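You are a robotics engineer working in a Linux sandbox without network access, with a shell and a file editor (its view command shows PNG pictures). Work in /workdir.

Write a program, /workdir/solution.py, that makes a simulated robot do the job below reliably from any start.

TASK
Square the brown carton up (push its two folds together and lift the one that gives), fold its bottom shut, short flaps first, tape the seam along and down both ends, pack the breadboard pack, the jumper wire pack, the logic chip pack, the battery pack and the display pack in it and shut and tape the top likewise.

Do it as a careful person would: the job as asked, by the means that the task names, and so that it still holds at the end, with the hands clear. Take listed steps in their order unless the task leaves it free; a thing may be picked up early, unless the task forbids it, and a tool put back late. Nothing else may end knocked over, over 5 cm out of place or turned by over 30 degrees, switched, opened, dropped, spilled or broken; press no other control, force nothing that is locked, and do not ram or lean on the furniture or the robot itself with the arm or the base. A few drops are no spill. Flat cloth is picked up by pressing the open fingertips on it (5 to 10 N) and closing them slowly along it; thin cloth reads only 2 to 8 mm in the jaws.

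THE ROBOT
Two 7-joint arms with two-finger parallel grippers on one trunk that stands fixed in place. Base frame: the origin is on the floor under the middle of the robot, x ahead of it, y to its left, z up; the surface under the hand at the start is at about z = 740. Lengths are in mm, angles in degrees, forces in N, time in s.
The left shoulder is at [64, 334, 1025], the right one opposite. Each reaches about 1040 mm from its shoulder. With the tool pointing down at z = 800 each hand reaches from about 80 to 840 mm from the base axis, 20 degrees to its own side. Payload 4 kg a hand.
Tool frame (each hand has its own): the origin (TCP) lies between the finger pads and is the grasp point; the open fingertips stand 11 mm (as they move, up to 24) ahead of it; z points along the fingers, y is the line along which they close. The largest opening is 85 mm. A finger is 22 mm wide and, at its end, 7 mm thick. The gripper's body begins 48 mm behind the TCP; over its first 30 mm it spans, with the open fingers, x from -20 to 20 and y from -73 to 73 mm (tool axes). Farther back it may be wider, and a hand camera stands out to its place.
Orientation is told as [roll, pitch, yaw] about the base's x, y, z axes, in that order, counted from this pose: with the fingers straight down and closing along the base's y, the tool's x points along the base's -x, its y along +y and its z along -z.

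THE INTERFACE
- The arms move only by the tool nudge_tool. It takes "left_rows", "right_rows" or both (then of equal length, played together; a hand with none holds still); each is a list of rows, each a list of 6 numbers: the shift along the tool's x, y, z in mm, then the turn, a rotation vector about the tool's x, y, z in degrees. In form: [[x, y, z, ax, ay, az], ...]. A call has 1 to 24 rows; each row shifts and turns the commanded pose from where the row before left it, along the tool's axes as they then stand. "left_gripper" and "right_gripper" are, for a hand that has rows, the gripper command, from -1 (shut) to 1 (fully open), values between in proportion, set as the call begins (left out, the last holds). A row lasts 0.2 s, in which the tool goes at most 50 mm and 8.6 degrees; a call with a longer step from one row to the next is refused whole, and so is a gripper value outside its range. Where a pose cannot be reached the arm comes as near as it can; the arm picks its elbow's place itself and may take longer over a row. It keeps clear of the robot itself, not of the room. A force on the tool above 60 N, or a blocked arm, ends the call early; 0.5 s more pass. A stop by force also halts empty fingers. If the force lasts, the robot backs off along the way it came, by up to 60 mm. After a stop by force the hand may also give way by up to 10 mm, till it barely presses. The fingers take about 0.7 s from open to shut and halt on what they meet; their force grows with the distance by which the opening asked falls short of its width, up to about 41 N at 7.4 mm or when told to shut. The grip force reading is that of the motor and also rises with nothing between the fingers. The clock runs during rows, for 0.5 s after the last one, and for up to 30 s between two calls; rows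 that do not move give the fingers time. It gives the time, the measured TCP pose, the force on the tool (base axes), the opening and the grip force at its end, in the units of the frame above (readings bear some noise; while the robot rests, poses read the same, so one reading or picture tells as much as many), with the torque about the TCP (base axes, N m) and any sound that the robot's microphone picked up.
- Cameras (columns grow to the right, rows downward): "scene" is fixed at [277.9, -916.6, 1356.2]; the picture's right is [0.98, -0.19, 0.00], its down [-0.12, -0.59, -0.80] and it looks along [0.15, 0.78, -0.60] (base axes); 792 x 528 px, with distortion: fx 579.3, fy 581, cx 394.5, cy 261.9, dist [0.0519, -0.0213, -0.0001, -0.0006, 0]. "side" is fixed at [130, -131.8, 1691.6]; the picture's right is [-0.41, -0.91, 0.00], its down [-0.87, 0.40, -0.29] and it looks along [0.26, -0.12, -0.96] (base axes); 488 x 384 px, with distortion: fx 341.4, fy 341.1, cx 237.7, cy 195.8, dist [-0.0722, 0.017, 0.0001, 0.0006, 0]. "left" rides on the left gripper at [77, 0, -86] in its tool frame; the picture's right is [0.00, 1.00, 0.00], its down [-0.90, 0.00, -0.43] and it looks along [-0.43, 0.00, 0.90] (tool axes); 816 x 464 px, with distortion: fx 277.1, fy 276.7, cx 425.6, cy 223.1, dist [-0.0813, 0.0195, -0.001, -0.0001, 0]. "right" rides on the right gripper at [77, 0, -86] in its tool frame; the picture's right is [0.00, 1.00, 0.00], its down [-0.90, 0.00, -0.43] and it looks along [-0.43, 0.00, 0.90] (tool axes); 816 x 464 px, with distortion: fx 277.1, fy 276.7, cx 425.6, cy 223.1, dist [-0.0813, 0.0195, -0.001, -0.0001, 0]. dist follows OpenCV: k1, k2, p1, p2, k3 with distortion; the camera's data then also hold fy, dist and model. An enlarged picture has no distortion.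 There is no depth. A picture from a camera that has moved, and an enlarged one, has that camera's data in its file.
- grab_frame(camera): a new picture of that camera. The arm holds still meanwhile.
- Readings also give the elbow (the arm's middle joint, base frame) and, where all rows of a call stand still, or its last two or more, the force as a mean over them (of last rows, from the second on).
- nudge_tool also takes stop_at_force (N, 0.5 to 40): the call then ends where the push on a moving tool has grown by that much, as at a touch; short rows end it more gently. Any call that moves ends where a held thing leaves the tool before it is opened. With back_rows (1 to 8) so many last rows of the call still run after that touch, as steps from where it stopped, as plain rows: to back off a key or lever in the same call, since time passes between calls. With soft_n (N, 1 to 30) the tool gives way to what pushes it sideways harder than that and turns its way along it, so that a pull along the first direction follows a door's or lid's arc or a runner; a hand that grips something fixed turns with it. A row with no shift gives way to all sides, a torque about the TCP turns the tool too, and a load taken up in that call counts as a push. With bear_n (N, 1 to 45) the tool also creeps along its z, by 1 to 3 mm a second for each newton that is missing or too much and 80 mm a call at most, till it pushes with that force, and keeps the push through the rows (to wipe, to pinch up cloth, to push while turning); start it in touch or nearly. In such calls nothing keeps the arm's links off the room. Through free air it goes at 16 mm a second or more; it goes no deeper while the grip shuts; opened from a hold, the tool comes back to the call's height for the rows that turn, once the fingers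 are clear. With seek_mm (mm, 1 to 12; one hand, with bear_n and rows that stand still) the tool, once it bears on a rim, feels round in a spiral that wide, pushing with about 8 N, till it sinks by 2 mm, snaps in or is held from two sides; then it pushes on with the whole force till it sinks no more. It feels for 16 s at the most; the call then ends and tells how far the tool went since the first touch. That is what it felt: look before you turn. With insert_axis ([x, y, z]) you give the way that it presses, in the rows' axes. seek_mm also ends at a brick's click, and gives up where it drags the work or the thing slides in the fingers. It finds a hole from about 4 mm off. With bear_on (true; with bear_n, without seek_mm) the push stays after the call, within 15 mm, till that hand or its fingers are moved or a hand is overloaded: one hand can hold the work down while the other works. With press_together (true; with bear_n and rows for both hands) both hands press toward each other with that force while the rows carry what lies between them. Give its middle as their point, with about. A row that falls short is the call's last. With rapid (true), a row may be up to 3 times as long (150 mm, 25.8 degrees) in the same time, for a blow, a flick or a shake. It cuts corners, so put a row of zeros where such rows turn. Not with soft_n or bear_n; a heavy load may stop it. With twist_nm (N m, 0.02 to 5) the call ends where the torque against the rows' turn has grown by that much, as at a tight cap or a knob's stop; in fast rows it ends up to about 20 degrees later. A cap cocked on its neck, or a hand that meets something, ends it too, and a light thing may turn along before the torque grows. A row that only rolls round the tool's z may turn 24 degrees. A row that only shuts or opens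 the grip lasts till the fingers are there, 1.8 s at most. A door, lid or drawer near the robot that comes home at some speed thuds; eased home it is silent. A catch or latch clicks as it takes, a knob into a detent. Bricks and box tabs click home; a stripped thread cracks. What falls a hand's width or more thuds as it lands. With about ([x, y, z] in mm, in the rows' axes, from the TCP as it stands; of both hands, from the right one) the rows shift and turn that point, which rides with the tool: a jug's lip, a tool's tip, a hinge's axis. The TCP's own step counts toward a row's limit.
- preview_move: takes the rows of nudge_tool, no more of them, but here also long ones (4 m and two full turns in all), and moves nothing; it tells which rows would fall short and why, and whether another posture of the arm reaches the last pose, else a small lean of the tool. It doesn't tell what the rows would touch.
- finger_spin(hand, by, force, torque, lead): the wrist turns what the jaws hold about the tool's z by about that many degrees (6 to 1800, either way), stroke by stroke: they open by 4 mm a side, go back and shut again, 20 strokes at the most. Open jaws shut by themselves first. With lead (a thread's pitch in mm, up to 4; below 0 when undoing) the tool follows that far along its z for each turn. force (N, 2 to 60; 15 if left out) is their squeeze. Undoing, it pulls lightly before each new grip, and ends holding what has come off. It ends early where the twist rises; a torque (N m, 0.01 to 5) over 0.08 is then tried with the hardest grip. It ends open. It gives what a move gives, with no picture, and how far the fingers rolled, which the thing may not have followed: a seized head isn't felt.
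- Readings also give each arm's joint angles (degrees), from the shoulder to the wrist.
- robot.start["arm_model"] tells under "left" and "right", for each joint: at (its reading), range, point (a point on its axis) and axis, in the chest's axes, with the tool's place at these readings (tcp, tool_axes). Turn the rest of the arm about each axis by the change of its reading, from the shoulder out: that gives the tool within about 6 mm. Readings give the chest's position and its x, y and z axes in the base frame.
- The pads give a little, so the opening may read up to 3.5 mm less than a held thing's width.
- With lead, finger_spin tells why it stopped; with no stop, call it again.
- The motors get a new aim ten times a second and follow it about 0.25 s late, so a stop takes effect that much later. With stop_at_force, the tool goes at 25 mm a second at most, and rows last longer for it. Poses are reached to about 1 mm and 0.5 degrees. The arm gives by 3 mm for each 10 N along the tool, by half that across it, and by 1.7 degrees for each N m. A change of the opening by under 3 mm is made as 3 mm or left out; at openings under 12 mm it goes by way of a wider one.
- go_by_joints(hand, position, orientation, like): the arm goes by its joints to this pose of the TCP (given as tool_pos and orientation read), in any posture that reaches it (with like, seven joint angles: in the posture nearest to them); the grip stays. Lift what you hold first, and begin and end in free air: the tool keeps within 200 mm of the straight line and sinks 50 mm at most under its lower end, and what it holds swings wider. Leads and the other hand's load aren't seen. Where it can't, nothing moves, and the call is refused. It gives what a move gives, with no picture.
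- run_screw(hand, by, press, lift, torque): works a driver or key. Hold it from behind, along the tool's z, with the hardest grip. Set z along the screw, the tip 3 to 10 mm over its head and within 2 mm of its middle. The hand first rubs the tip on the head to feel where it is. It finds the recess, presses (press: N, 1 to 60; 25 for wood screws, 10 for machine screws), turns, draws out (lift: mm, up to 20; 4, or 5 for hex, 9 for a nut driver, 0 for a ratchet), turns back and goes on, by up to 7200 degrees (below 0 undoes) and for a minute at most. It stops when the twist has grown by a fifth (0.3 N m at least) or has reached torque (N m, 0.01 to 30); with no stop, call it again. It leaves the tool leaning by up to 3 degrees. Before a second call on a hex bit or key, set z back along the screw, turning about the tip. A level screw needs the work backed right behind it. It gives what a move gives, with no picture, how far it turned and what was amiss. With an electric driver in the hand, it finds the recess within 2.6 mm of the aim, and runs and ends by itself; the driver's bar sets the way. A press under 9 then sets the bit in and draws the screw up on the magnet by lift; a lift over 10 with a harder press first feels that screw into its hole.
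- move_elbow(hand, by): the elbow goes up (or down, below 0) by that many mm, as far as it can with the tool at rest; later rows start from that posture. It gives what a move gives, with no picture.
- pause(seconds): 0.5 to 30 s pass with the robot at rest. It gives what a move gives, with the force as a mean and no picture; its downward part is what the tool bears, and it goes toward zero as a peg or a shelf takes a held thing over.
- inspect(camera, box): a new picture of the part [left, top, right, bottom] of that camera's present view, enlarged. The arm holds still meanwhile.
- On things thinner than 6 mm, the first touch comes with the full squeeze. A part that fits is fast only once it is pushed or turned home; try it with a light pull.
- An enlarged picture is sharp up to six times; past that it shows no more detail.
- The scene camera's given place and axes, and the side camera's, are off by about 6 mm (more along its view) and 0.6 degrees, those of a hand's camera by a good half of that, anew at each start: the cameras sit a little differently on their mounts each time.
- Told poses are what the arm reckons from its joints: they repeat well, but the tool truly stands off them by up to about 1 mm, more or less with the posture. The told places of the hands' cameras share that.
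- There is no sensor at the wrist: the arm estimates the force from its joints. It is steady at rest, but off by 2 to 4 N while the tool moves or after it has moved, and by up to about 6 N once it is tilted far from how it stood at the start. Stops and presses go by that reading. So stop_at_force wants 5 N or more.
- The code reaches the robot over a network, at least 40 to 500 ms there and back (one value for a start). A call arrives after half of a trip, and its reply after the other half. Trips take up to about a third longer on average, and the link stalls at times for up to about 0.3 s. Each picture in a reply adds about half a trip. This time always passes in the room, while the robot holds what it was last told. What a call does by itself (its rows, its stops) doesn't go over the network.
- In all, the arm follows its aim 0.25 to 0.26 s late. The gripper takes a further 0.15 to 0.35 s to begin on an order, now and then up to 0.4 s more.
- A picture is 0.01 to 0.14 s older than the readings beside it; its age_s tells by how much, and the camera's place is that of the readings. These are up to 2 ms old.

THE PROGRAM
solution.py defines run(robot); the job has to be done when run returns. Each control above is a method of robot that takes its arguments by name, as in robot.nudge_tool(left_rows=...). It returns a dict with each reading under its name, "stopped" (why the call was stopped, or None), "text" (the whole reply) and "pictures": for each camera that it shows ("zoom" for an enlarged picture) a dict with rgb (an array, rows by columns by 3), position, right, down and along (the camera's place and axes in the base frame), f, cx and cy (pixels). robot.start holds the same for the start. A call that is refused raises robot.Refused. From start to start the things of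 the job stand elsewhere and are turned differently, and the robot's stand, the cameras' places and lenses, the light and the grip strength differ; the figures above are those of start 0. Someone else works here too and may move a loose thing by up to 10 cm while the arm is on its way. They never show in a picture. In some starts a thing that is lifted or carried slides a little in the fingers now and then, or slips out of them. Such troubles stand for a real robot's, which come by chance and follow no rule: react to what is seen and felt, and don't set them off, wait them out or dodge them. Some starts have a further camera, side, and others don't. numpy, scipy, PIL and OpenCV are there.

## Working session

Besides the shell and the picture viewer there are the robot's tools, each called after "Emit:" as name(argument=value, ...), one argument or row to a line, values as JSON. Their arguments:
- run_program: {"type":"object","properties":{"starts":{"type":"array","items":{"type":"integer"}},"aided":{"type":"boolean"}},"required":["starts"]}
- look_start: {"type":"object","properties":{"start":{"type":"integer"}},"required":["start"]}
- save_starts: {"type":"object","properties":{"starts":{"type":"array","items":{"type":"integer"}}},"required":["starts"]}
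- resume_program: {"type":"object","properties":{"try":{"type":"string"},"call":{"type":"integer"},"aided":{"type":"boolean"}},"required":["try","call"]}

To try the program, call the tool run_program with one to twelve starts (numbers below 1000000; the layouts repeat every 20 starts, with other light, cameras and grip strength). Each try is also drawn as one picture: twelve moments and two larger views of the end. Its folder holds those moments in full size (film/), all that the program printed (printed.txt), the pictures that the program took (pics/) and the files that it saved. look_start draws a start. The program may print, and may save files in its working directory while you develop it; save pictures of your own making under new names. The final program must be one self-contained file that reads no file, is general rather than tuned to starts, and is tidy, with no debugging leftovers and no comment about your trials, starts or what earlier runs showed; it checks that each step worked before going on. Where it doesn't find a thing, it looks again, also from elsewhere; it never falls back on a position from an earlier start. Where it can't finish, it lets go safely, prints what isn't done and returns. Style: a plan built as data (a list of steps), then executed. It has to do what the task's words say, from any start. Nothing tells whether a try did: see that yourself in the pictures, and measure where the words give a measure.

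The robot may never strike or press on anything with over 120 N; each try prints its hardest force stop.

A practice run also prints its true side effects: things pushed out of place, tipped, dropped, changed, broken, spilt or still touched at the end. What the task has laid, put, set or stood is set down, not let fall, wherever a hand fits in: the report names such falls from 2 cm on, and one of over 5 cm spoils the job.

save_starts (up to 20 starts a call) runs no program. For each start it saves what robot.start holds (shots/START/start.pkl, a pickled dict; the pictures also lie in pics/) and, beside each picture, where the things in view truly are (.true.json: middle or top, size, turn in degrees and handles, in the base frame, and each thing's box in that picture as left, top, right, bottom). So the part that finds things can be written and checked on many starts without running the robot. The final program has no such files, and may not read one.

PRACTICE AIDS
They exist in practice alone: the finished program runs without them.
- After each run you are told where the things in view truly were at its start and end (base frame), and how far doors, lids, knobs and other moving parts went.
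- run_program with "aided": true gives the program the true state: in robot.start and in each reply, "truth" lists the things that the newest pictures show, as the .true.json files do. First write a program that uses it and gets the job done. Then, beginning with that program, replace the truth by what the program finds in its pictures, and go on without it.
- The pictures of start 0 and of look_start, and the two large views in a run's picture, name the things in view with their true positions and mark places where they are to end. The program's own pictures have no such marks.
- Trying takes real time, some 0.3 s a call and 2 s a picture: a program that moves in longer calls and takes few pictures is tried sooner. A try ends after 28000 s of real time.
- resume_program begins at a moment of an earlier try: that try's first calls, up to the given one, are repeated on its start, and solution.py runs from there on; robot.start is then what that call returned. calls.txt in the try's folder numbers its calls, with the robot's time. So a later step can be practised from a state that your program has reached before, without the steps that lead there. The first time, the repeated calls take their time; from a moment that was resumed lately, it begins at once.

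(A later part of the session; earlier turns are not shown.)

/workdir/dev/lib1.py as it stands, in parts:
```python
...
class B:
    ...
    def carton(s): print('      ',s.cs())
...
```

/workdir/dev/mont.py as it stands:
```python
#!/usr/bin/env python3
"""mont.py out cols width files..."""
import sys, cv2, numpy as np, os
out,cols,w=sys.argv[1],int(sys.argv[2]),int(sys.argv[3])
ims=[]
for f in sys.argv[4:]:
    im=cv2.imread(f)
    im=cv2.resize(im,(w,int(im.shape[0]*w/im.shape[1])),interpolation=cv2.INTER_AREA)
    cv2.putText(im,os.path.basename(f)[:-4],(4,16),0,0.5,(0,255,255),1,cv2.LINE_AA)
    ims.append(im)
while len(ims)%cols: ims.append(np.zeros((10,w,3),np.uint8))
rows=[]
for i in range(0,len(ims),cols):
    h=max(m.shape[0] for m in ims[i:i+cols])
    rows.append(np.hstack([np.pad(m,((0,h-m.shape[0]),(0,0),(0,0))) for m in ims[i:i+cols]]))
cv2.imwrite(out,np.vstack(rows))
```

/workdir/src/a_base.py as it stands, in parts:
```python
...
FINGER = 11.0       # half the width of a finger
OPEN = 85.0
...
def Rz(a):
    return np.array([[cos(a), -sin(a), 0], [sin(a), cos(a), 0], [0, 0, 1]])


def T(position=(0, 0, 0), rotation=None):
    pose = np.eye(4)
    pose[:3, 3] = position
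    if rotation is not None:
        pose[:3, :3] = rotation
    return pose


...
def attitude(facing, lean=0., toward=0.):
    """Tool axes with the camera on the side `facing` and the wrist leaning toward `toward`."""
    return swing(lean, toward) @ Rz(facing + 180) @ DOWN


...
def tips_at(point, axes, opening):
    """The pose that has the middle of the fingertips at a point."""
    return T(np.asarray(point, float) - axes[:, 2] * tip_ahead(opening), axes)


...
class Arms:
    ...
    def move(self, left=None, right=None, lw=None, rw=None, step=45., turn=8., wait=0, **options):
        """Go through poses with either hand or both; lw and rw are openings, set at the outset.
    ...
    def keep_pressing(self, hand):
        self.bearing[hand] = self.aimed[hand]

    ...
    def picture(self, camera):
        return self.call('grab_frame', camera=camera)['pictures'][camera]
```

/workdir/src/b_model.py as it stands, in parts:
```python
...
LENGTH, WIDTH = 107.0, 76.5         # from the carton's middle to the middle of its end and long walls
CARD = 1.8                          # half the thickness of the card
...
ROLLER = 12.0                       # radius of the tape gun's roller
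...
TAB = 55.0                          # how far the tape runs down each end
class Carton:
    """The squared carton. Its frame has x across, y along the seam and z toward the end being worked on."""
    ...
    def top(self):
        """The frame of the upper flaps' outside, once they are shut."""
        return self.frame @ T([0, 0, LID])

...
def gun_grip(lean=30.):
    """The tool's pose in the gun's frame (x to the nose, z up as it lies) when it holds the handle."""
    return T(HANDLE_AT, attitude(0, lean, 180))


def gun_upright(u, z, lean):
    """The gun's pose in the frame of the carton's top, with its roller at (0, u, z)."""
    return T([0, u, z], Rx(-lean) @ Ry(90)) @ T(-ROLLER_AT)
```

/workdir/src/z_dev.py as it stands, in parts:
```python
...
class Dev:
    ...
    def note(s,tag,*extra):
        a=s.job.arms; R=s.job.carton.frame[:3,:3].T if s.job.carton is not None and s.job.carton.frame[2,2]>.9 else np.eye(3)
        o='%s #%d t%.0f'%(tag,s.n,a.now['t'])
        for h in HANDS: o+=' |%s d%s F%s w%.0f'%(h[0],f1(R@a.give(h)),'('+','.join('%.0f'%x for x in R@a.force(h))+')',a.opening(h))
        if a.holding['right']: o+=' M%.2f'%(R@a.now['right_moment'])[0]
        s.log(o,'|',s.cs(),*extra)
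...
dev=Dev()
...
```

```bash
cd /workdir && ls runs runs/032_start17 runs/032_start17/pics runs/032_start17/film && cat runs/032_start17/log.txt && cat dev/last.sh dev/opt1.py dev/dry2.py /tmp/i1.txt
```

```text
runs:
002_start0
003_start0
004_start4
005_start6
005_start7
006_start7
007_start7
008_start17
009_start17
010_start17
011_start17
012_start17
013_start17
014_start17
015_start17
016_start17
017_start17
018_start17
019_start17
020_start17
021_start17
022_start17
023_start17
024_start17
025_start17
026_start17
027_start17
028_start17
029_start17
030_start17
031_start17
032_start17

runs/032_start17:
calls.txt
film
film.png
kept.pkl
log.txt
pics
printed.txt
solution.py

runs/032_start17/film:
00_0s.png
01_29s.png
02_48s.png
03_66s.png
04_92s.png
05_110s.png
06_134s.png
07_159s.png
08_197s.png
09_236s.png
10_281s.png
11_302s.png

runs/032_start17/pics:
079_left.json
079_left.png
089_left.json
089_left.png
094_scene.json
094_scene.png
095_zoom.json
095_zoom.png
101_left.json
101_left.png
111_left.json
111_left.png
118_zoom.json
118_zoom.png
125_zoom.json
125_zoom.png
134_right.json
134_right.png
136_right.json
136_right.png
140_right.json
140_right.png
142_right.json
142_right.png
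144_left.json
144_left.png
148_left.json
148_left.png
154_zoom.json
154_zoom.png
162_zoom.json
162_zoom.png
167_scene.json
167_scene.png
  carton #3 (442.5,-230.0,861.0) yaw -0.3 moved (0.0,0.0,0.0) -0.3 skew 0.3 flaps (0.2,0.0,-0.0,-0.0)
pinched #6 t136 |l d(-0.9,1.1,0.1) F(1,-2,-1) w85 |r d(-0.3,0.4,0.7) F(2,-1,1) w4 | C(365,-230,861)y-90 t90
  carton #11 (390.2,-233.5,861.0) yaw -20.0 moved (0.2,1.5,0.0) 0.0 skew -0.9 flaps (0.2,0.0,-0.0,-0.0)
beside #13 t154 |l d(-1.2,0.4,0.6) F(1,1,-1) w0 |r d(-0.5,0.3,0.6) F(2,1,-1) w0 | C(318,-206,861)y-110 t90
bent #14 t158 |l d(-1.0,-1.2,1.5) F(1,-3,3) w0 |r d(-0.2,1.0,0.9) F(1,4,3) w0 | C(319,-205,861)y-110 t90 lbf=122 rbf=123
  carton #21 (391.0,-232.8,861.0) yaw -20.3 moved (0.8,0.8,0.0) -0.3 skew -0.6 flaps (0.1,0.0,74.2,73.8)
pinched #24 t190 |l d(-1.2,-1.6,0.5) F(1,-1,-0) w85 |r d(-0.3,0.1,0.9) F(1,1,1) w4 | C(319,-205,861)y-110 t90 lbf=74 rbf=74
  carton #29 (390.5,-234.0,861.0) yaw -70.3 moved (0.5,1.0,0.0) -0.3 skew -1.9 flaps (0.1,0.1,74.1,73.7)
bridge #32 t207 |l d(0.3,-2.5,0.8) F(0,1,1) w60 |r d(-0.6,0.5,1.4) F(0,3,2) w85 | C(367,-161,861)y-160 t90 lw=88
n20 #33 t210 |l d(0.2,-2.8,6.3) F(-4,1,8) w61 |r d(-0.7,0.5,1.7) F(1,2,2) w85 | C(368,-163,861)y-160 t90 btf=2 fbf=18 lw=88
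n50 #34 t212 |l d(0.4,-2.5,2.4) F(-3,1,4) w60 |r d(-0.8,0.4,1.6) F(0,2,2) w85 | C(368,-163,861)y-160 t90 btf=2 fbf=49 lw=88
n90 #37 t218 |l d(1.4,-2.5,9.2) F(-1,2,12) w61 |r d(-0.5,0.3,0.6) F(-1,1,0) w60 | C(369,-165,861)y-160 t90 lw=88
f35 #39 t222 |l d(-1.2,-2.9,8.7) F(-5,1,14) w62 |r d(2.6,0.4,2.2) F(7,2,2) w60 | C(368,-162,861)y-160 t90 bbf=32 lw=88
f68 #40 t224 |l d(-1.3,-3.0,8.7) F(-5,1,13) w62 |r d(1.7,0.7,2.8) F(6,1,4) w61 | C(367,-162,861)y-160 t90 bbf=68 lw=88
  TXT#42 stopped in row 4 (left hand): the held thing left the tool; the commanded pose is now the measured one
f90 #44 t230 |l d(0.3,-0.7,0.0) F(1,1,-2) w60 |r d(-0.3,0.3,4.5) F(0,1,17) w62 | C(366,-157,861)y-160 t90 fbf=52 lw=88
  TXT#46 stopped in row 5 (right hand): the held thing left the tool; the commanded pose is now the measured one
gun #56 t255 |l d(0.1,-0.0,-0.1) F(1,1,-1) w60 |r d(0.0,0.2,0.1) F(-1,1,-4) w22 M-0.73 | C(367,-159,861)y-160 t90 bbf=52 fbf=52 ftf=2 lbf=89 lw=88 rbf=89
  carton #58 (389.8,-232.5,861.0) yaw -70.0 moved (-0.8,1.5,0.0) 0.3 skew -2.6 flaps (52.1,52.1,88.7,88.7)
straddle #60 t264 |l d(1.7,0.8,8.7) F(0,-0,12) w87 |r d(0.3,0.3,0.1) F(0,2,-5) w22 M-0.68 | C(367,-159,861)y-160 t90 bbf=88 lw=88
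free #62 t270 |l d(1.4,0.9,8.5) F(0,-0,12) w87 |r d(0.4,0.7,-0.9) F(-1,0,-5) w22 M-0.25 | C(366,-159,861)y-160 t90 bbf=88 lw=88
wall0 #63 t271 |l d(1.4,0.9,8.5) F(-0,-0,12) w87 |r d(0.9,0.4,-0.4) F(-1,1,-4) w22 M-0.09 | C(366,-159,861)y-160 t90 bbf=88 lw=88
wall5 #64 t273 |l d(1.3,0.9,8.5) F(-1,-0,12) w87 |r d(0.5,2.1,-0.3) F(-1,2,-6) w22 M0.56 | C(366,-159,861)y-160 t90 bbf=88 lw=88
wall10 #65 t274 |l d(1.0,0.5,8.1) F(-1,-1,11) w87 |r d(0.7,2.7,0.7) F(-1,5,-5) w22 M0.66 | C(365,-160,861)y-160 t90 bbf=89 lw=88
wall14 #66 t275 |l d(1.3,-0.8,7.7) F(-2,-2,11) w87 |r d(0.9,3.3,0.8) F(-1,6,-5) w22 M0.84 | C(362,-161,861)y-160 t90 lw=88
up #68 t278 |l d(1.4,-1.0,7.6) F(-2,-2,10) w87 |r d(1.2,2.6,-0.7) F(0,5,-7) w22 M0.90 | C(361,-162,861)y-159 t90 lw=88
corner #69 t281 |l d(1.6,-1.5,7.4) F(-1,-2,10) w87 |r d(-0.1,2.9,3.3) F(-1,8,1) w22 M0.76 | C(356,-164,861)y-159 t90
  TXT#70 heard: rip
half #70 t283 |l d(1.3,-3.2,7.6) F(-1,-3,9) w87 |r d(-1.2,0.7,5.1) F(-1,2,8) w22 M-0.24 | C(354,-167,861)y-160 t90
  TXT#71 stopped in row 3 (left hand): the held thing left the tool; the commanded pose is now the measured one
hop #72 t289 |l d(0.3,-0.2,0.1) F(-1,1,-1) w85 |r d(-0.3,0.3,5.0) F(-0,-0,11) w22 M-0.73 | C(353,-166,861)y-160 t90
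anchor #73 t290 |l d(1.6,-0.6,9.4) F(-1,1,15) w86 |r d(-0.3,0.3,4.7) F(0,0,10) w22 M-0.69 | C(354,-168,861)y-160 t90
  TXT#75 heard: rip, rip
u-40 #75 t296 |l d(1.9,-0.7,9.4) F(-1,1,15) w86 |r d(0.4,0.4,-0.0) F(0,0,1) w23 M0.48 | C(354,-168,861)y-160 t90
  TXT#76 the right upper arm leant on something, up to 29 N
  TXT#76 heard: rip, rip
end #76 t299 |l d(2.0,-0.8,9.4) F(-1,0,15) w86 |r d(1.9,14.5,10.8) F(2,28,25) w22 M-0.75 | C(354,-168,861)y-160 t90
  TXT#77 right hand out of reach, approached as far as the arm can: row 3 (row 3: the arm would meet the robot's body; short by 3.0 mm and 0.0 degrees)
  TXT#77 the right upper arm leant on something, up to 31 N
  TXT#77 hardest press of base, trunk or arm so far: 31 N
TROUBLE a pose was out of reach g_flaps(); job.tape_seam()
                                                                                                       ~~~~~~~~~~~~~^^
  File "solution.py", line 558, in tape_seam
    arms.move(right=[gun(-108, 2, -62), gun(-113, -3, -62), gun(-114, -12, -62)], step=4)
    ~~~~~~~~~^^^^^^^^^^^^^^^^^^^^^^^^^^^^^^^^^^^^^^^^^^^^^^^^^^^^^^^^^^^^^^^^^^^^^^^^^^^^
  File "solution.py", line 233, in move
    raise Trouble('a pose was out of reach')
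<run_path>.Trouble: a pose was out of reach

trouble #77 t301 |l d(0.0,0.0,0.0) F(-1,0,15) w86 |r d(0.0,0.0,0.0) F(2,26,29) w22 M-1.10 | C(354,-168,861)y-160 t90 [12.6, 45.0, -61.1, 114.7, 114.3, 24.9, -84.2] [-114.0, 36.4, -49.0, 133.3, -18.7, 86.0, 31.8]
#!/bin/bash
# last.sh [cols width npics]: print log of newest run and montage its pictures
rm -f /workdir/view/a.png; d=${D:-$(ls -d /workdir/runs/* | tail -1)}; echo $d; cut -c1-${CW:-190} $d/log.txt | tail -${N:-60}; tail -5 $d/printed.txt
cd $d/pics; f=$(ls *.png | grep -v '^000' | grep -E "${G:-.}" | tail -${3:-6}); [ -n "$f" ] && /workdir/dev/mont.py /workdir/view/a.png ${1:-3} ${2:-500} $f
from lib1 import *
import col,builtins,itertools
print=builtins.print
G=col.gun(); G=np.vstack([G,[[-140,-19,0,16]]])
COLM=col.limb(np.array([64,-334,740.]),np.array([64,-334,1035.]),52,8)
def ev(xc,yc,yaw,beta,thf,thn,z):
    S=T([xc,yc,z],Rz(yaw)); g=grip(beta,-45); out=[]
    for u,zz,th in ((140,20,0),(130,-55,thf),(121,0,thf*.7),(0,10,-15),(-110,5,thn),(-125,-55,thn)):
        Gp=S@gun_at([0,u,zz],th,0); P=Gp@g; s=sols('right',P)
        if s is None: out.append((-99,0)); continue
        Q,E,W=s; m=np.minimum(Q-LIM[:,0],LIM[:,1]-Q).min(2).max(1); m=np.minimum(m,(E[:,2]-880)/5); m[np.abs(np.degrees(SW))>95]=-99
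        i=m.argmax(); A=col.put(G,Gp)
        gp=min(col.gap(A,COLM)[0],col.gap(A,col.limb(E[i],SH['right'],50,9))[0],col.gap(col.put(col.hand(22),P),COLM)[0])
        out.append((m[i],gp))
    o=np.array(out); return o[:3,0].min(),o[3:,0].min(),o[:,1].min()
for beta,thf in ((31,8),(31,22),(42,22)):
  print('beta',beta,'thf',thf)
  for xc,yc in ((360,-220),(360,-280),(400,-220),(400,-280),(450,-220),(450,-280)):
    print(xc,yc,'  '.join('%d:[%3.0f %3.0f %3.0f]'%(yaw,*np.min([ev(xc,yc,yaw,beta,thf,-60,z) for z in (836,909)],0)) for yaw in (-75,-68,-62,-56,-50,-44)))
"""dry2.py start [code]: run solution.py on an ideal robot"""
from dry import *
class Dry2(Dry): pass
def patch():
    old=Dry.nudge_tool
    def nt(s,**a):
        job=s.G['dev'].job; s.held=s.G['gun_grip'](31) if job.arms.holding['right']==22 else None
        for k in a:
            if k.endswith('rows'):
                r=np.array(a[k]); assert len(r)<=24 and np.linalg.norm(r[:,:3],axis=1).max()<=50 and np.linalg.norm(r[:,3:],axis=1).max()<=8.6
        r=old(s,**a)
        for h in HANDS:
            if s.w[h]<1 and s.P[h][2,3]<800 or job.arms.holding[h] and s.w[h]<1: r[h+'_opening']=s.w[h]=s.G.get('DRYW',{}).get(h,22)
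        return r
    Dry.nudge_tool=nt
patch()
os.makedirs('/tmp/dry',exist_ok=True); os.chdir('/tmp/dry'); open('log.txt','w')
rb=Dry(int(sys.argv[1])); G={'__name__':'sol'}; exec(open('/workdir/solution.py').read(),G); rb.G=G
if len(sys.argv)>2: exec(sys.argv[2])
G['run'](rb); print('t',rb.t,'calls',rb.n)
L=open('log.txt').read(); print(' '.join(' '.join(l.split()[:2]) for l in L.split('\n') if '|' in l)); print(L[L.find('TROUBLE'):] if 'TROUBLE' in L else '')
for h in HANDS:
    rb.P[h]=clamp_pose(T([442.5,-230,861]),SIDE[h],135,32,45,70); rb.q[h]=margin(h,rb.P[h],0)[1]
rb.start.update(rb.rep())
```

View /workdir/start0/pics/000_scene.png

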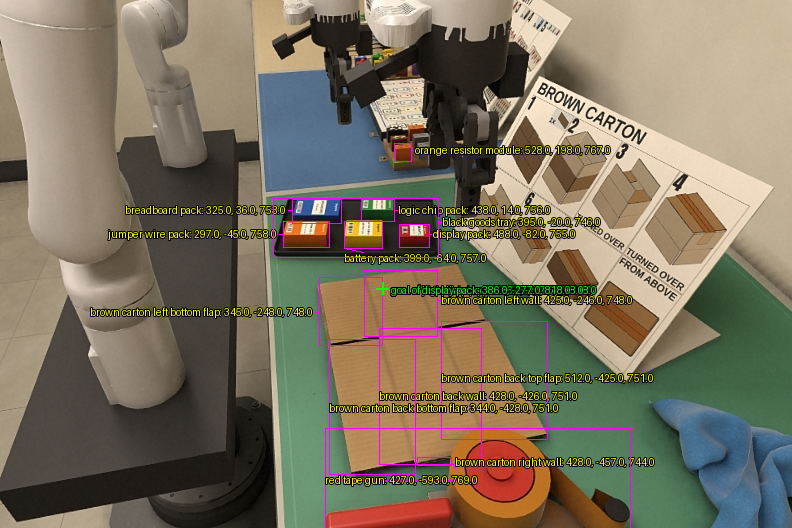

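```bash
cd /workdir && cat runs/032_start17/calls.txt | cut -c1-100 | sed -n '100,140p'; G='(154|162|167|148|142|144)' dev/last.sh 2 780 6 >/dev/null
```

```text
100 226.2 s nudge_tool
101 228.5 s nudge_tool
102 230.2 s nudge_tool
103 236.1 s pause
104 237.9 s nudge_tool
105 239.8 s nudge_tool
106 243.9 s nudge_tool
107 244.2 s grab_frame
108 247.0 s nudge_tool
109 247.4 s grab_frame
110 249.4 s nudge_tool
111 252.3 s nudge_tool
112 252.7 s grab_frame
113 255.3 s nudge_tool
114 255.7 s grab_frame
115 257.4 s nudge_tool
116 257.8 s grab_frame
117 261.1 s nudge_tool
118 263.6 s nudge_tool
119 264.0 s grab_frame
120 269.7 s nudge_tool
121 271.4 s nudge_tool
122 272.6 s nudge_tool
123 273.7 s nudge_tool
124 274.8 s nudge_tool
125 275.1 s inspect
126 277.5 s nudge_tool
127 281.1 s nudge_tool
128 283.4 s nudge_tool
129 285.3 s nudge_tool
130 288.9 s nudge_tool
131 290.4 s nudge_tool
132 290.9 s inspect
133 295.6 s nudge_tool
134 299.4 s nudge_tool
135 301.0 s nudge_tool
136 301.4 s grab_frame
```

View /workdir/view/a.png

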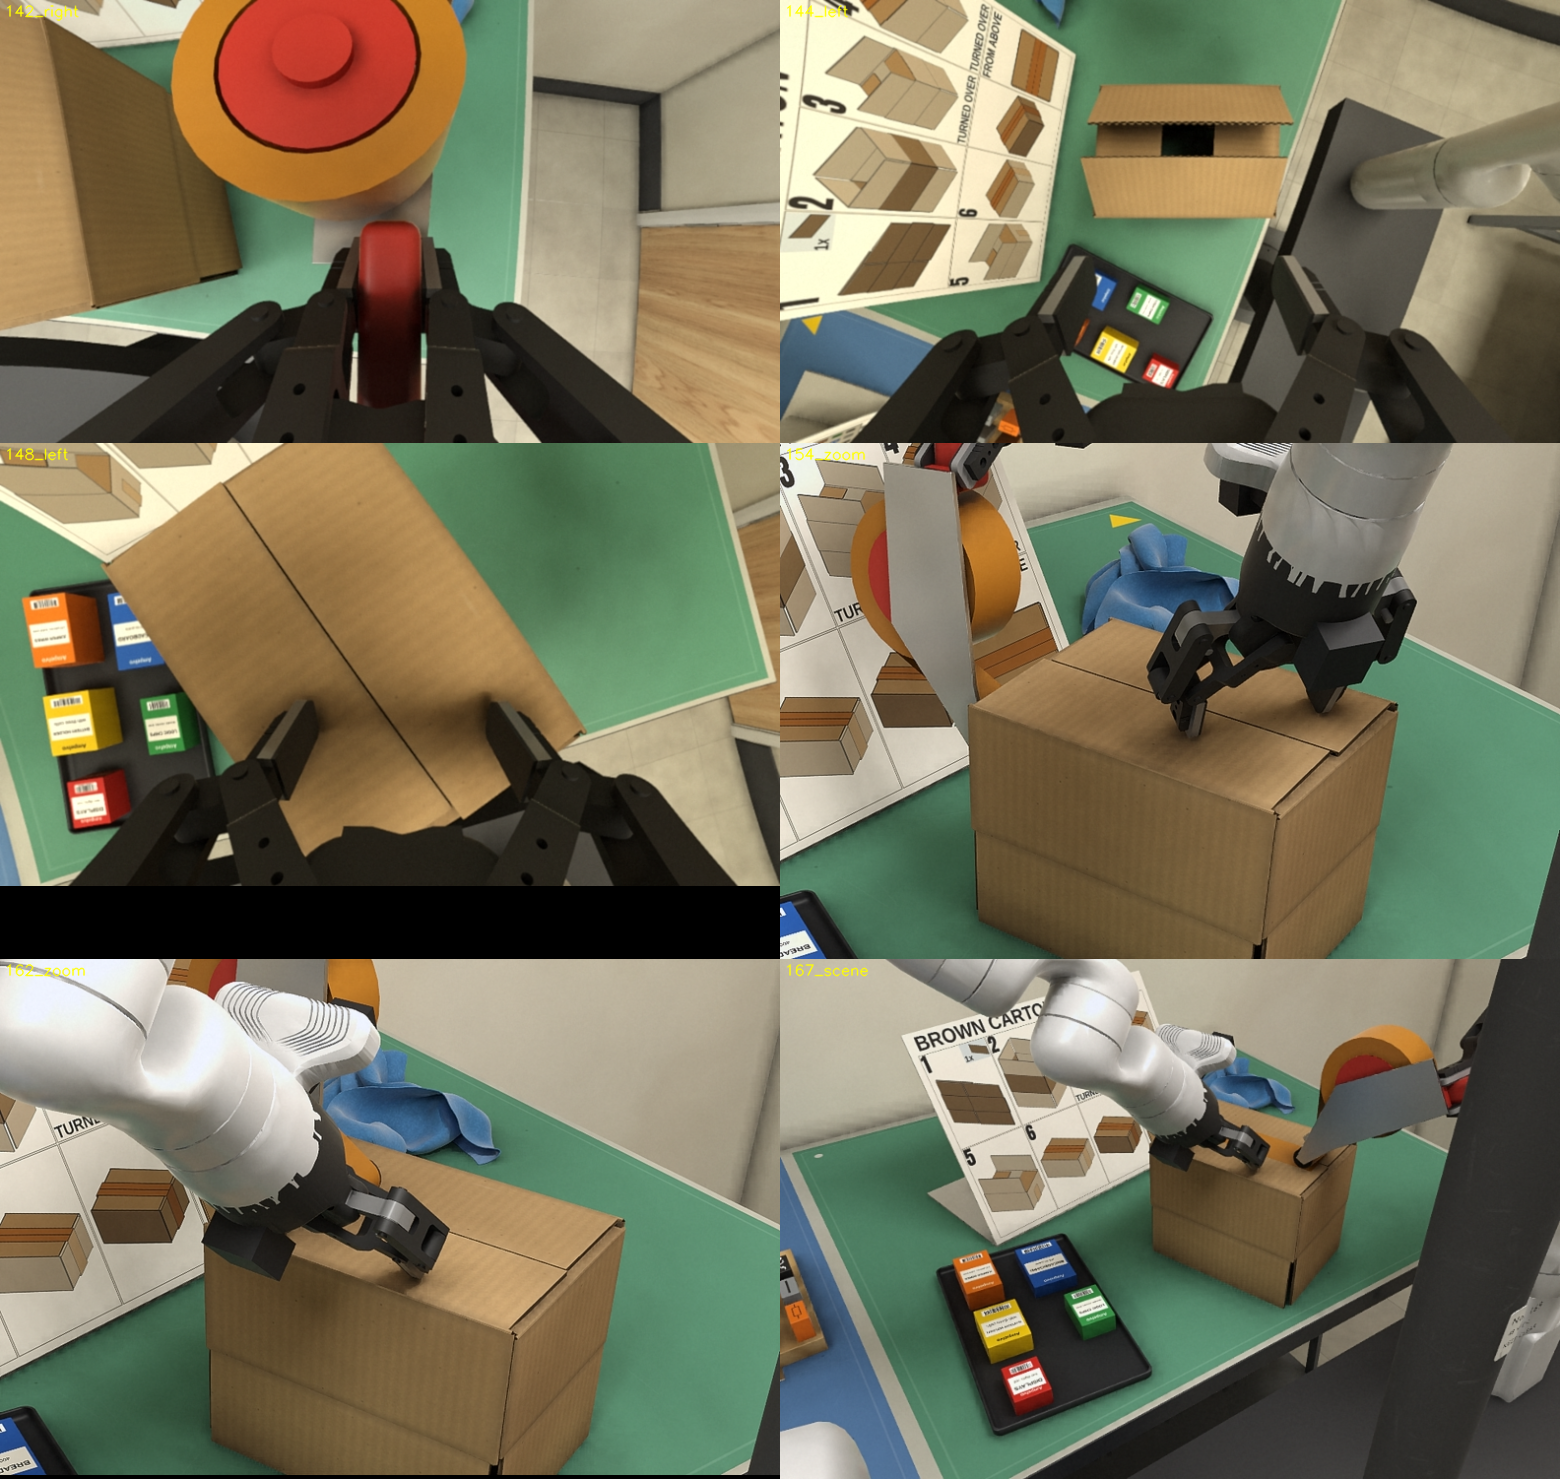

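```bash
cd /workdir && cat > dev/m2.py <<'EOF'
def main(job):
    a=job.arms
    job.carton=Carton(T([389.8,-232.5,861],Rz(-70))); top=job.carton.top(); a.holding['right']=22
    def straddle(height):
        axes = attitude(55, 25, 235)
        return top @ tips_at(np.array([0, -55, height]) + FINGER * axes[:, 0], axes, OPEN)
    def gun(u, z, lean, x=0):
        return top @ T([x, 0, 0]) @ gun_upright(u, z, lean) @ gun_grip(31)
    end = LENGTH + CARD + ROLLER
    a.move(left=straddle(-17),step=5); a.keep_pressing('left'); dev.note('str')
    a.move(right=[gun(0, 30, -10, 140), gun(end, 30, -5, 10), gun(end + 20, 0, 0)])
    for th in (3,8,13,18):
        a.sounds=[]
        a.move(right=gun(end+12,-TAB,th),step=25,wait=2); dev.note('free%d'%th)
        for p in (3,9):
            a.move(right=gun(end-p,-TAB,th),step=6,wait=2); dev.note(' p%d'%p)
        a.picture('left')
        a.move(right=gun(end-9,-TAB+25,th),step=12,wait=2); dev.note(' rolled')
        a.move(right=[gun(end+15,-TAB+25,th),gun(end+15,40,0),gun(end+15,110,-5)],step=25); dev.note(' up')
        a.move(right=gun(end+20,0,0))
        if any('snap' in s for s in a.sounds): break
EOF
./build dev/m2.py
```

```text
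(no output)
```

Emit:
resume_program(
  try="032_start17",
  call=119,
  aided=true,
)

```text
start 17: the program ran to its end; ended at 319 s after 30 calls; force stops 0; side effects: parcel back bottom is still touched; parcel front bottom is still touched; tape gun is still touched; picture: runs/033_start17/film.png
truly, at the start (base frame, mm): brown carton middle [382.0, -163.0, 742.0], turned -77.0 degrees; breadboard pack middle [479.0, 35.0, 753.0], turned 83.0 degrees; brown carton inside top [344.0, -172.0, 818.0], turned -77.0 degrees; jumper wire pack middle [499.0, 118.0, 758.0], turned 83.0 degrees; logic chip pack middle [365.0, 47.0, 756.0], turned 83.0 degrees; battery pack middle [397.0, 128.0, 757.0], turned 83.0 degrees; display pack middle [306.0, 138.0, 755.0], turned 83.0 degrees; brown carton back wall middle [417.0, -309.0, 751.0], turned to 178.0 degrees (shut 90.0, open 0.0); brown carton back top flap middle [498.0, -289.0, 751.0], turned to 0.0 degrees (shut 90.0, open 0.0); brown carton back bottom flap middle [335.0, -328.0, 751.0], turned to 0.0 degrees (shut 90.0, open 0.0); red tape gun middle [405.0, -512.0, 769.0], turned 7.0 degrees; brown carton front top flap middle [464.0, -144.0, 742.0], turned to 0.0 degrees (shut 90.0, open 0.0); black goods tray middle [405.0, 84.0, 746.0], turned 83.0 degrees; brown carton left wall middle [375.0, -134.0, 748.0], turned to 2.0 degrees (shut 90.0, open 0.0); brown carton left top flap middle [453.0, -115.0, 748.0], turned to 0.0 degrees (shut 90.0, open 0.0); brown carton front bottom flap middle [301.0, -182.0, 742.0], turned to 0.0 degrees (shut 90.0, open 0.0)
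truly, at the end (base frame, mm): brown carton middle [366.0, -162.0, 861.0], turned -160.0 degrees; breadboard pack middle [484.0, 16.0, 753.0], turned 83.0 degrees; brown carton inside top [392.0, -235.0, 901.0], turned -160.0 degrees; jumper wire pack middle [504.0, 99.0, 758.0], turned 83.0 degrees; logic chip pack middle [374.0, 10.0, 756.0], turned 83.0 degrees; battery pack middle [402.0, 109.0, 757.0], turned 83.0 degrees; display pack middle [312.0, 120.0, 755.0], turned 83.0 degrees; brown carton right bottom flap middle [325.0, -259.0, 903.0], turned to 90.0 degrees (shut 90.0, open 0.0); brown carton back bottom flap middle [401.0, -272.0, 907.0], turned to 90.3 degrees (shut 90.0, open 0.0); brown carton front bottom flap middle [379.0, -198.0, 907.0], turned to 90.3 degrees (shut 90.0, open 0.0); red tape gun middle [568.0, -165.0, 1048.0], turned 107.0 degrees; brown carton right wall middle [289.0, -271.0, 861.0], turned to 88.5 degrees (shut 90.0, open 0.0); brown carton back wall middle [414.0, -308.0, 861.0], turned to 91.5 degrees (shut 90.0, open 0.0); brown carton left bottom flap middle [454.0, -211.0, 903.0], turned to 90.0 degrees (shut 90.0, open 0.0); brown carton right top flap middle [289.0, -271.0, 781.0], turned to -0.0 degrees (shut 90.0, open 0.0); brown carton left wall middle [490.0, -199.0, 861.0], turned to 88.5 degrees (shut 90.0, open 0.0)
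truly, parts that move: brown carton back wall turns from 90 (shut) to 0 (open) degrees: 178 at the start, 89.7 to 178 on the way, 91.5 at the end; brown carton back top flap turns from 90 (shut) to 0 (open) degrees: 0 at the start, -1.1 to 2.3 on the way, 1 at the end; brown carton back bottom flap turns from 90 (shut) to 0 (open) degrees: 0 at the start, 0 to 90.3 on the way, 90.3 at the end; brown carton front top flap turns from 90 (shut) to 0 (open) degrees: 0 at the start, -1.4 to 1.7 on the way, 1.6 at the end; brown carton left wall turns from 90 (shut) to 0 (open) degrees: 2 at the start, 2 to 90.3 on the way, 88.5 at the end; brown carton left top flap turns from 90 (shut) to 0 (open) degrees: 0 at the start, 0 to 0 on the way, -0 at the end; brown carton front bottom flap turns from 90 (shut) to 0 (open) degrees: 0 at the start, 0 to 90.3 on the way, 90.3 at the end; brown carton right wall turns from 90 (shut) to 0 (open) degrees: 90.3 at the start, 87.5 to 90.3 on the way, 88.5 at the end
```

```bash
cd /workdir; dev/last.sh 2 780 4
```

```text
/workdir/runs/033_start17
str #1 t266 |l d(2.3,1.7,14.0) F(-2,1,30) w87 |r d(0.1,0.1,0.2) F(-0,2,-5) w22 M-0.74 | C(367,-160,861)y-160 t90 lw=88
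free3 #3 t273 |l d(2.5,2.0,13.9) F(-2,1,29) w87 |r d(0.8,1.5,-0.9) F(-1,-1,-6) w22 M-0.17 | C(367,-161,861)y-160 t90 lw=88
 p3 #4 t275 |l d(2.5,2.0,13.9) F(-2,1,29) w87 |r d(1.1,1.4,-0.2) F(-1,3,-4) w22 M0.20 | C(367,-161,861)y-160 t90 lw=88
 p9 #5 t276 |l d(2.4,1.9,13.8) F(-2,1,29) w87 |r d(1.4,3.1,-0.1) F(-0,4,-6) w22 M0.61 | C(367,-161,861)y-160 t90 lw=88
 rolled #7 t279 |l d(2.4,1.9,13.8) F(-2,1,29) w87 |r d(1.9,3.2,-1.4) F(-1,5,-7) w22 M0.69 | C(366,-162,861)y-160 t90 lw=88
 up #8 t281 |l d(2.6,2.0,13.8) F(-2,1,29) w87 |r d(0.8,0.9,-1.2) F(0,-0,-6) w22 M-0.20 | C(366,-162,861)y-160 t90 lw=88
free8 #10 t285 |l d(2.6,2.1,13.7) F(-1,1,29) w87 |r d(0.9,0.9,-1.5) F(-1,1,-6) w22 M-0.26 | C(366,-162,861)y-160 t90 lw=88
 p3 #11 t287 |l d(2.5,2.1,13.7) F(-2,1,29) w87 |r d(0.9,1.0,-1.1) F(0,2,-5) w22 M0.04 | C(366,-162,861)y-160 t90 lw=88
 p9 #12 t288 |l d(2.5,2.0,13.7) F(-2,1,29) w87 |r d(1.0,2.9,-0.7) F(-0,4,-5) w22 M0.76 | C(366,-162,861)y-160 t90 lw=88
 rolled #14 t291 |l d(2.5,2.0,13.7) F(-2,1,29) w87 |r d(1.8,3.0,0.0) F(1,5,-5) w22 M0.61 | C(366,-162,861)y-160 t90 lw=88
 up #15 t293 |l d(2.5,2.0,13.6) F(-2,1,29) w88 |r d(1.0,0.6,-0.6) F(0,1,-5) w22 M-0.23 | C(366,-162,861)y-160 t90 lw=88
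free13 #17 t297 |l d(2.5,2.0,13.6) F(-1,1,29) w88 |r d(1.8,0.5,-0.6) F(-1,-1,-4) w22 M-0.05 | C(366,-162,861)y-160 t90 lw=88
 p3 #18 t299 |l d(2.6,2.0,13.6) F(-1,1,28) w88 |r d(1.5,1.0,-1.0) F(-1,2,-6) w22 M0.12 | C(366,-162,861)y-160 t90 lw=88
 p9 #19 t300 |l d(2.6,1.9,13.6) F(-1,1,29) w88 |r d(1.6,2.5,-0.1) F(-0,6,-5) w22 M0.75 | C(366,-162,861)y-160 t90 lw=88
 rolled #21 t303 |l d(2.6,1.9,13.6) F(-1,1,28) w88 |r d(2.1,2.5,-0.1) F(1,5,-4) w22 M0.66 | C(366,-162,861)y-160 t90 lw=88
 up #22 t305 |l d(2.6,1.9,13.6) F(-1,1,29) w88 |r d(1.5,0.9,-0.7) F(-0,1,-6) w22 M-0.32 | C(366,-162,861)y-160 t90 lw=88
free18 #24 t309 |l d(2.6,1.8,13.6) F(-1,1,28) w88 |r d(1.5,0.2,-1.2) F(-0,-0,-5) w22 M-0.16 | C(366,-162,861)y-160 t90 lw=88
 p3 #25 t311 |l d(2.6,1.8,13.6) F(-1,1,28) w88 |r d(1.8,0.8,-0.0) F(-0,3,-7) w22 M0.08 | C(366,-162,861)y-160 t90 lw=88
 p9 #26 t312 |l d(2.6,1.8,13.6) F(-1,1,28) w88 |r d(1.7,2.6,-0.6) F(-1,6,-6) w22 M0.67 | C(366,-162,861)y-160 t90 lw=88
 rolled #28 t315 |l d(2.5,1.7,13.6) F(-1,1,29) w88 |r d(2.0,2.1,-0.5) F(0,6,-7) w22 M0.88 | C(366,-162,861)y-160 t90 lw=88
 up #29 t318 |l d(2.6,1.6,13.6) F(-1,1,28) w88 |r d(1.4,0.1,-0.7) F(-0,1,-5) w22 M-0.32 | C(366,-162,861)y-160 t90 lw=88
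```

View /workdir/view/a.png

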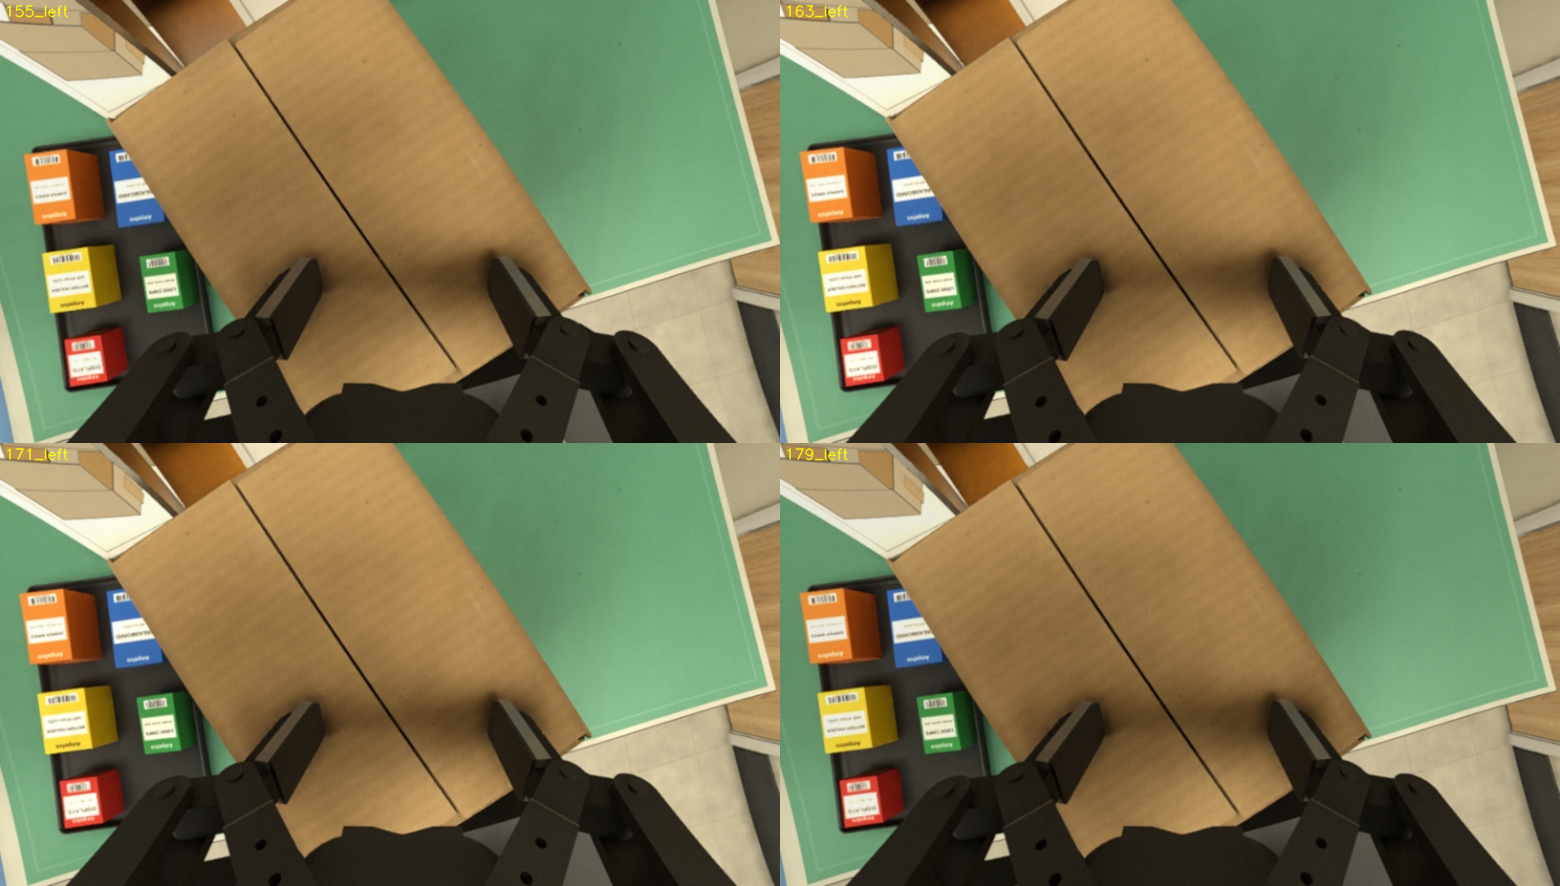

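```bash
cd /workdir && cat dev/e16.py; cut -c1-200 runs/025_start17/log.txt | tail -30; cat dev/e17.py dev/e18.py;  cut -c1-200 runs/027_start17/log.txt | tail -40
```

```text
def main(b):
    b.pic('scene'); K=T([432.5,-228,861],Rz(1)); only=('fbf','bbf'); mid=K[:3,3]+[0,-40,30]
    g=grip(31,-45)
    def G(u,z,th): return K@gun_at([0,u,z],th,180)@g
    def tapes(): print('   ',[(n,b.truth[n].get('centre'),b.truth[n].get('size')) for n in b.fresh if 'tape' in n])
    b.cmd['left']=T([0,0,-4])@b.cmd['left']
    b.move(right=G(-135,-5,28))
    b.move(right=G(-116,-5,28),step=5); b.log('press',only=only); b.zoom('scene',mid,500); b.pic('right')
    b.move(right=G(-116,45,18),step=10); b.log('up',only=only); b.zoom('scene',mid,500)
    b.move(right=[G(-108.8-8*cos(a),47.8+8*sin(a),18-a/9) for a in (0,30,60,90)],step=5); b.log('corner',only=only)
    b.move(right=G(-40,55.8,10),step=10); b.log('along',only=only); b.zoom('scene',mid,500); b.pic('right'); b.pic('side'); tapes()
press #3 t290 |l d(0.1,0.0,4.0) F(0.1,2.0,11.0) w50 |r d(-0.2,-2.4,1.0) F(1.0,-2.5,-5.1) w22 | C(356,-226,861) y-89 t90 bbf=90 fbf=90
  TXT heard: rip
up #7 t295 |l d(0.2,0.0,3.9) F(0.3,2.0,11.1) w50 |r d(-0.4,-0.8,-0.0) F(-0.2,-2.9,-4.7) w22 | C(357,-226,861) y-89 t90 bbf=90 fbf=90
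  TXT heard: rip
corner #9 t298 |l d(0.2,0.0,3.8) F(0.4,2.3,11.2) w50 |r d(0.1,-1.4,1.2) F(0.2,-1.7,-1.6) w22 | C(357,-226,861) y-89 t90 bbf=90 fbf=90
  TXT heard: rip
along #10 t301 |l d(0.3,0.0,3.8) F(0.7,1.3,10.5) w50 |r d(0.1,1.3,2.9) F(1.8,0.4,2.2) w22 | C(357,-226,861) y-89 t90 bbf=90 fbf=90
    [('red tape gun', [435.0, -339.0, 1050.0], [307.0, 125.0, 58.0])]
def main(b):
    b.pic('scene'); K=T([433.5,-228,861],Rz(1)); only=('fbf','bbf'); mid=K[:3,3]+[0,50,30]
    g=grip(31,-45)
    def G(u,z,th): return K@gun_at([0,u,z],th,180)@g
    b.cmd['right']=G(-40,55.8,10)
    b.move(right=G(10,55.8,10),step=10); b.log('along',only=only)
    b.move(left=[T([0,5,25])@b.cmd['left'],T([0,150,100])@b.cmd['left'],T([30,330,100])@b.cmd['left']],step=30); b.log('left off',only=only)
    b.move(right=G(100,55.8,10),step=10); b.log('along',only=only); b.zoom('scene',mid,450)
    b.move(right=G(135,60,10),step=10); b.log('air',only=only)
    b.move(right=G(165,60,10),step=10); b.log('air',only=only); b.zoom('scene',mid,450)
    for th in (25,40,55,70):
        b.move(right=G(165,62,th),step=25,astep=5); b.log('th%d'%th,only=only)
        if th in (40,70): b.zoom('scene',mid,450)
    b.move(right=G(200,100,60),step=15); b.log('away',only=only); b.zoom('scene',mid,450)
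    b.move(right=G(200,170,30),step=15); b.log('away',only=only); b.zoom('scene',mid,450)
def main(b):
    b.pic('scene'); K=T([433.5,-228,861],Rz(1)); only=('fbf','bbf'); mid=K[:3,3]+[0,90,30]
    g=grip(31,-45)
    def G(u,z,th): return K@gun_at([0,u,z],th,180)@g
    b.cmd['right']=G(-40,55.8,10); print(b.r['right_joint angles'])
    b.move(right=[G(-25,55.8,-3),G(10,55.8,-5)],step=15,astep=4); b.log('along',only=only); print(b.r['right_joint angles'])
    b.move(left=[T([0,5,25])@b.cmd['left'],T([0,150,100])@b.cmd['left'],T([30,500,100])@b.cmd['left']],step=40); b.log('left off',only=only)
    b.move(right=G(100,55.8,-5),step=10); b.log('along',only=only); print(b.r['right_joint angles'])
    b.zoom('scene',[700,-150,850],450)
    b.move(right=G(135,60,-5),step=10); b.log('air',only=only)
    b.move(right=G(165,60,-5),step=10); b.log('air',only=only); b.zoom('scene',mid,400)
    for z in (40,20,0,-20):
        b.move(right=G(165,z,-5),step=10); b.log('z%d'%z,only=only)
        b.zoom('scene',mid,400)
    b.move(right=G(220,-20,-5),step=15); b.log('away',only=only); b.zoom('scene',mid,450)
    b.move(right=G(220,120,-5),step=25); b.log('away',only=only); b.zoom('scene',mid,450)
[-146.1, 26.4, -144.0, 141.8, 63.3, 2.1, 120.7]
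  TXT heard: rip, rip
along #2 t304 |l d(-0.2,0.0,0.0) F(0.5,1.6,10.8) w50 |r d(-1.8,0.7,3.7) F(1.4,-0.5,5.7) w22 | C(356,-226,861) y-89 t90 bbf=90 fbf=90
[-138.1, 16.9, -175.0, 137.5, 81.0, 33.8, 85.4]
  TXT stopped in row 3 (left hand): the held thing left the tool; the commanded pose is now the measured one
left off #4 t310 |l d(-0.8,0.6,-0.4) F(0.6,-0.3,0.1) w49 |r d(-1.2,2.2,3.9) F(1.4,1.2,-4.8) w22 | C(356,-227,861) y-89 t90 bbf=90 fbf=90
along #5 t312 |l d(-0.6,0.1,-0.4) F(0.6,-0.4,0.1) w49 |r d(-2.3,2.9,3.5) F(1.5,1.5,-3.2) w22 | C(356,-227,861) y-89 t90 bbf=90 fbf=90
[-120.6, 5.6, -176.4, 129.6, 77.6, 47.8, 75.2]
  TXT heard: snap, rip
air #8 t315 |l d(-0.3,0.0,-0.3) F(0.6,-0.3,0.1) w49 |r d(-2.2,2.9,4.1) F(0.4,0.7,-4.3) w22 | C(356,-227,861) y-89 t90 bbf=90 fbf=90
air #9 t317 |l d(-0.3,0.0,-0.3) F(0.5,-0.4,-0.1) w49 |r d(-2.4,2.7,3.6) F(0.9,0.1,-4.7) w22 | C(356,-227,861) y-89 t90 bbf=90 fbf=90
z40 #11 t319 |l d(-0.3,0.0,-0.3) F(0.6,-0.5,-0.7) w49 |r d(-2.3,2.7,3.3) F(0.5,1.3,-4.5) w22 | C(356,-227,861) y-89 t90 bbf=90 fbf=90
z20 #13 t320 |l d(-0.3,0.0,-0.3) F(0.7,-0.4,-0.8) w49 |r d(-2.2,2.8,3.5) F(2.2,1.3,-6.1) w22 | C(356,-227,861) y-89 t90 bbf=90 fbf=90
z0 #15 t322 |l d(-0.3,0.0,-0.3) F(0.8,-0.3,-0.8) w49 |r d(-2.2,2.5,3.7) F(1.7,1.6,-5.1) w22 | C(356,-227,861) y-89 t90 bbf=90 fbf=90
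  TXT heard: snap
z-20 #17 t324 |l d(-0.3,0.1,-0.3) F(0.7,-0.2,-0.8) w49 |r d(-2.5,2.8,4.0) F(1.6,0.4,-4.6) w22 | C(357,-243,861) y-88 t90 bbf=90 fbf=90
away #19 t326 |l d(-0.3,0.1,-0.3) F(0.9,-0.3,-0.8) w49 |r d(-2.7,3.5,4.4) F(1.2,0.8,-5.8) w22 | C(357,-243,861) y-88 t90 bbf=90 fbf=90
away #21 t329 |l d(-0.3,0.0,-0.3) F(0.9,-0.4,-0.7) w49 |r d(-3.3,1.6,4.5) F(0.8,1.7,-4.9) w22 | C(357,-243,861) y-88 t90
```

```bash
cd /workdir && cat dev/vt.py; ./py - <<'EOF'
import cv2
a=cv2.imread('runs/032_start17/pics/134_right.png'); b=cv2.imread('runs/032_start17/pics/167_scene.png'); c=cv2.imread('runs/032_start17/pics/154_zoom.png')
import numpy as np
b=cv2.resize(b[60:240,500:740],None,fx=3,fy=3,interpolation=cv2.INTER_CUBIC)
o=np.zeros((1010,1600,3),np.uint8); o[:464,:816]=a; o[470:470+540,:720]=b
c=cv2.resize(c[0:330,40:300],None,fx=3,fy=3,interpolation=cv2.INTER_CUBIC); o[:990,820:820+780]=c
cv2.imwrite('view/a.png',o)
EOF
```

```text
import numpy as np, cv2, json, sys
sys.path.insert(0,'/workdir/dev')
from lib0 import project
def load(p):
    p=p[:-4] if p.endswith('.png') else p
    d=json.load(open(p+'.json')); d={k:(np.array(v,float) if isinstance(v,list) else v) for k,v in d.items()}
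    d['rgb']=cv2.imread(p+'.png')[:,:,::-1].copy(); return d
def ray(pic,uv):
    uv=np.atleast_2d(np.array(uv,float))
    K=np.array([[pic['f'],0,pic['cx']],[0,pic.get('fy',pic['f']),pic['cy']],[0,0,1]])
    n=cv2.undistortPointsIter(uv.reshape(-1,1,2),K,np.array(pic.get('dist',np.zeros(5)),float),None,None,(3,30,1e-8)).reshape(-1,2)
    d=n[:,:1]*pic['right']+n[:,1:]*pic['down']+pic['along']
    return d/np.linalg.norm(d,axis=1,keepdims=True)
def onz(pic,uv,z):
    d=ray(pic,uv); return pic['position']+d*((z-pic['position'][2])/d[:,2:])
def tri(obs):
    A=np.zeros((3,3));b=np.zeros(3)
    for pic,uv in obs:
        d=ray(pic,uv)[0]; M=np.eye(3)-np.outer(d,d); A+=M; b+=M@pic['position']
    P=np.linalg.solve(A,b); return P,[np.round(project(p,P)[0]-uv,1) for p,uv in obs]
def plane(pic,O,ex,ey,xr,yr,res,grid=None):
    xs=np.arange(xr[0],xr[1],res); ys=np.arange(yr[1],yr[0],-res)
    X,Y=np.meshgrid(xs,ys); P=np.array(O,float)+X.reshape(-1,1)*np.array(ex)+Y.reshape(-1,1)*np.array(ey)
    uv=project(pic,P).astype(np.float32); uv[(P-pic['position'])@pic['along']<5]=-1
    im=cv2.remap(pic['rgb'],uv[:,0].reshape(X.shape),uv[:,1].reshape(X.shape),cv2.INTER_CUBIC)[:,:,::-1].copy()
    if grid:
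        ov=im.copy()
        for x in np.arange(np.ceil(xr[0]/grid)*grid,xr[1],grid):
            c=int(round((x-xr[0])/res)); cv2.line(ov,(c,0),(c,im.shape[0]),(255,255,0),1); cv2.putText(im,'%d'%x,(c+2,12),0,0.4,(255,255,255),1,cv2.LINE_AA)
        for y in np.arange(np.ceil(yr[0]/grid)*grid,yr[1],grid):
            c=int(round((yr[1]-y)/res)); cv2.line(ov,(0,c),(im.shape[1],c),(255,255,0),1); cv2.putText(im,'%d'%y,(2,c-2),0,0.4,(255,255,255),1,cv2.LINE_AA)
        im=cv2.addWeighted(im,.75,ov,.25,0)
    return im
```

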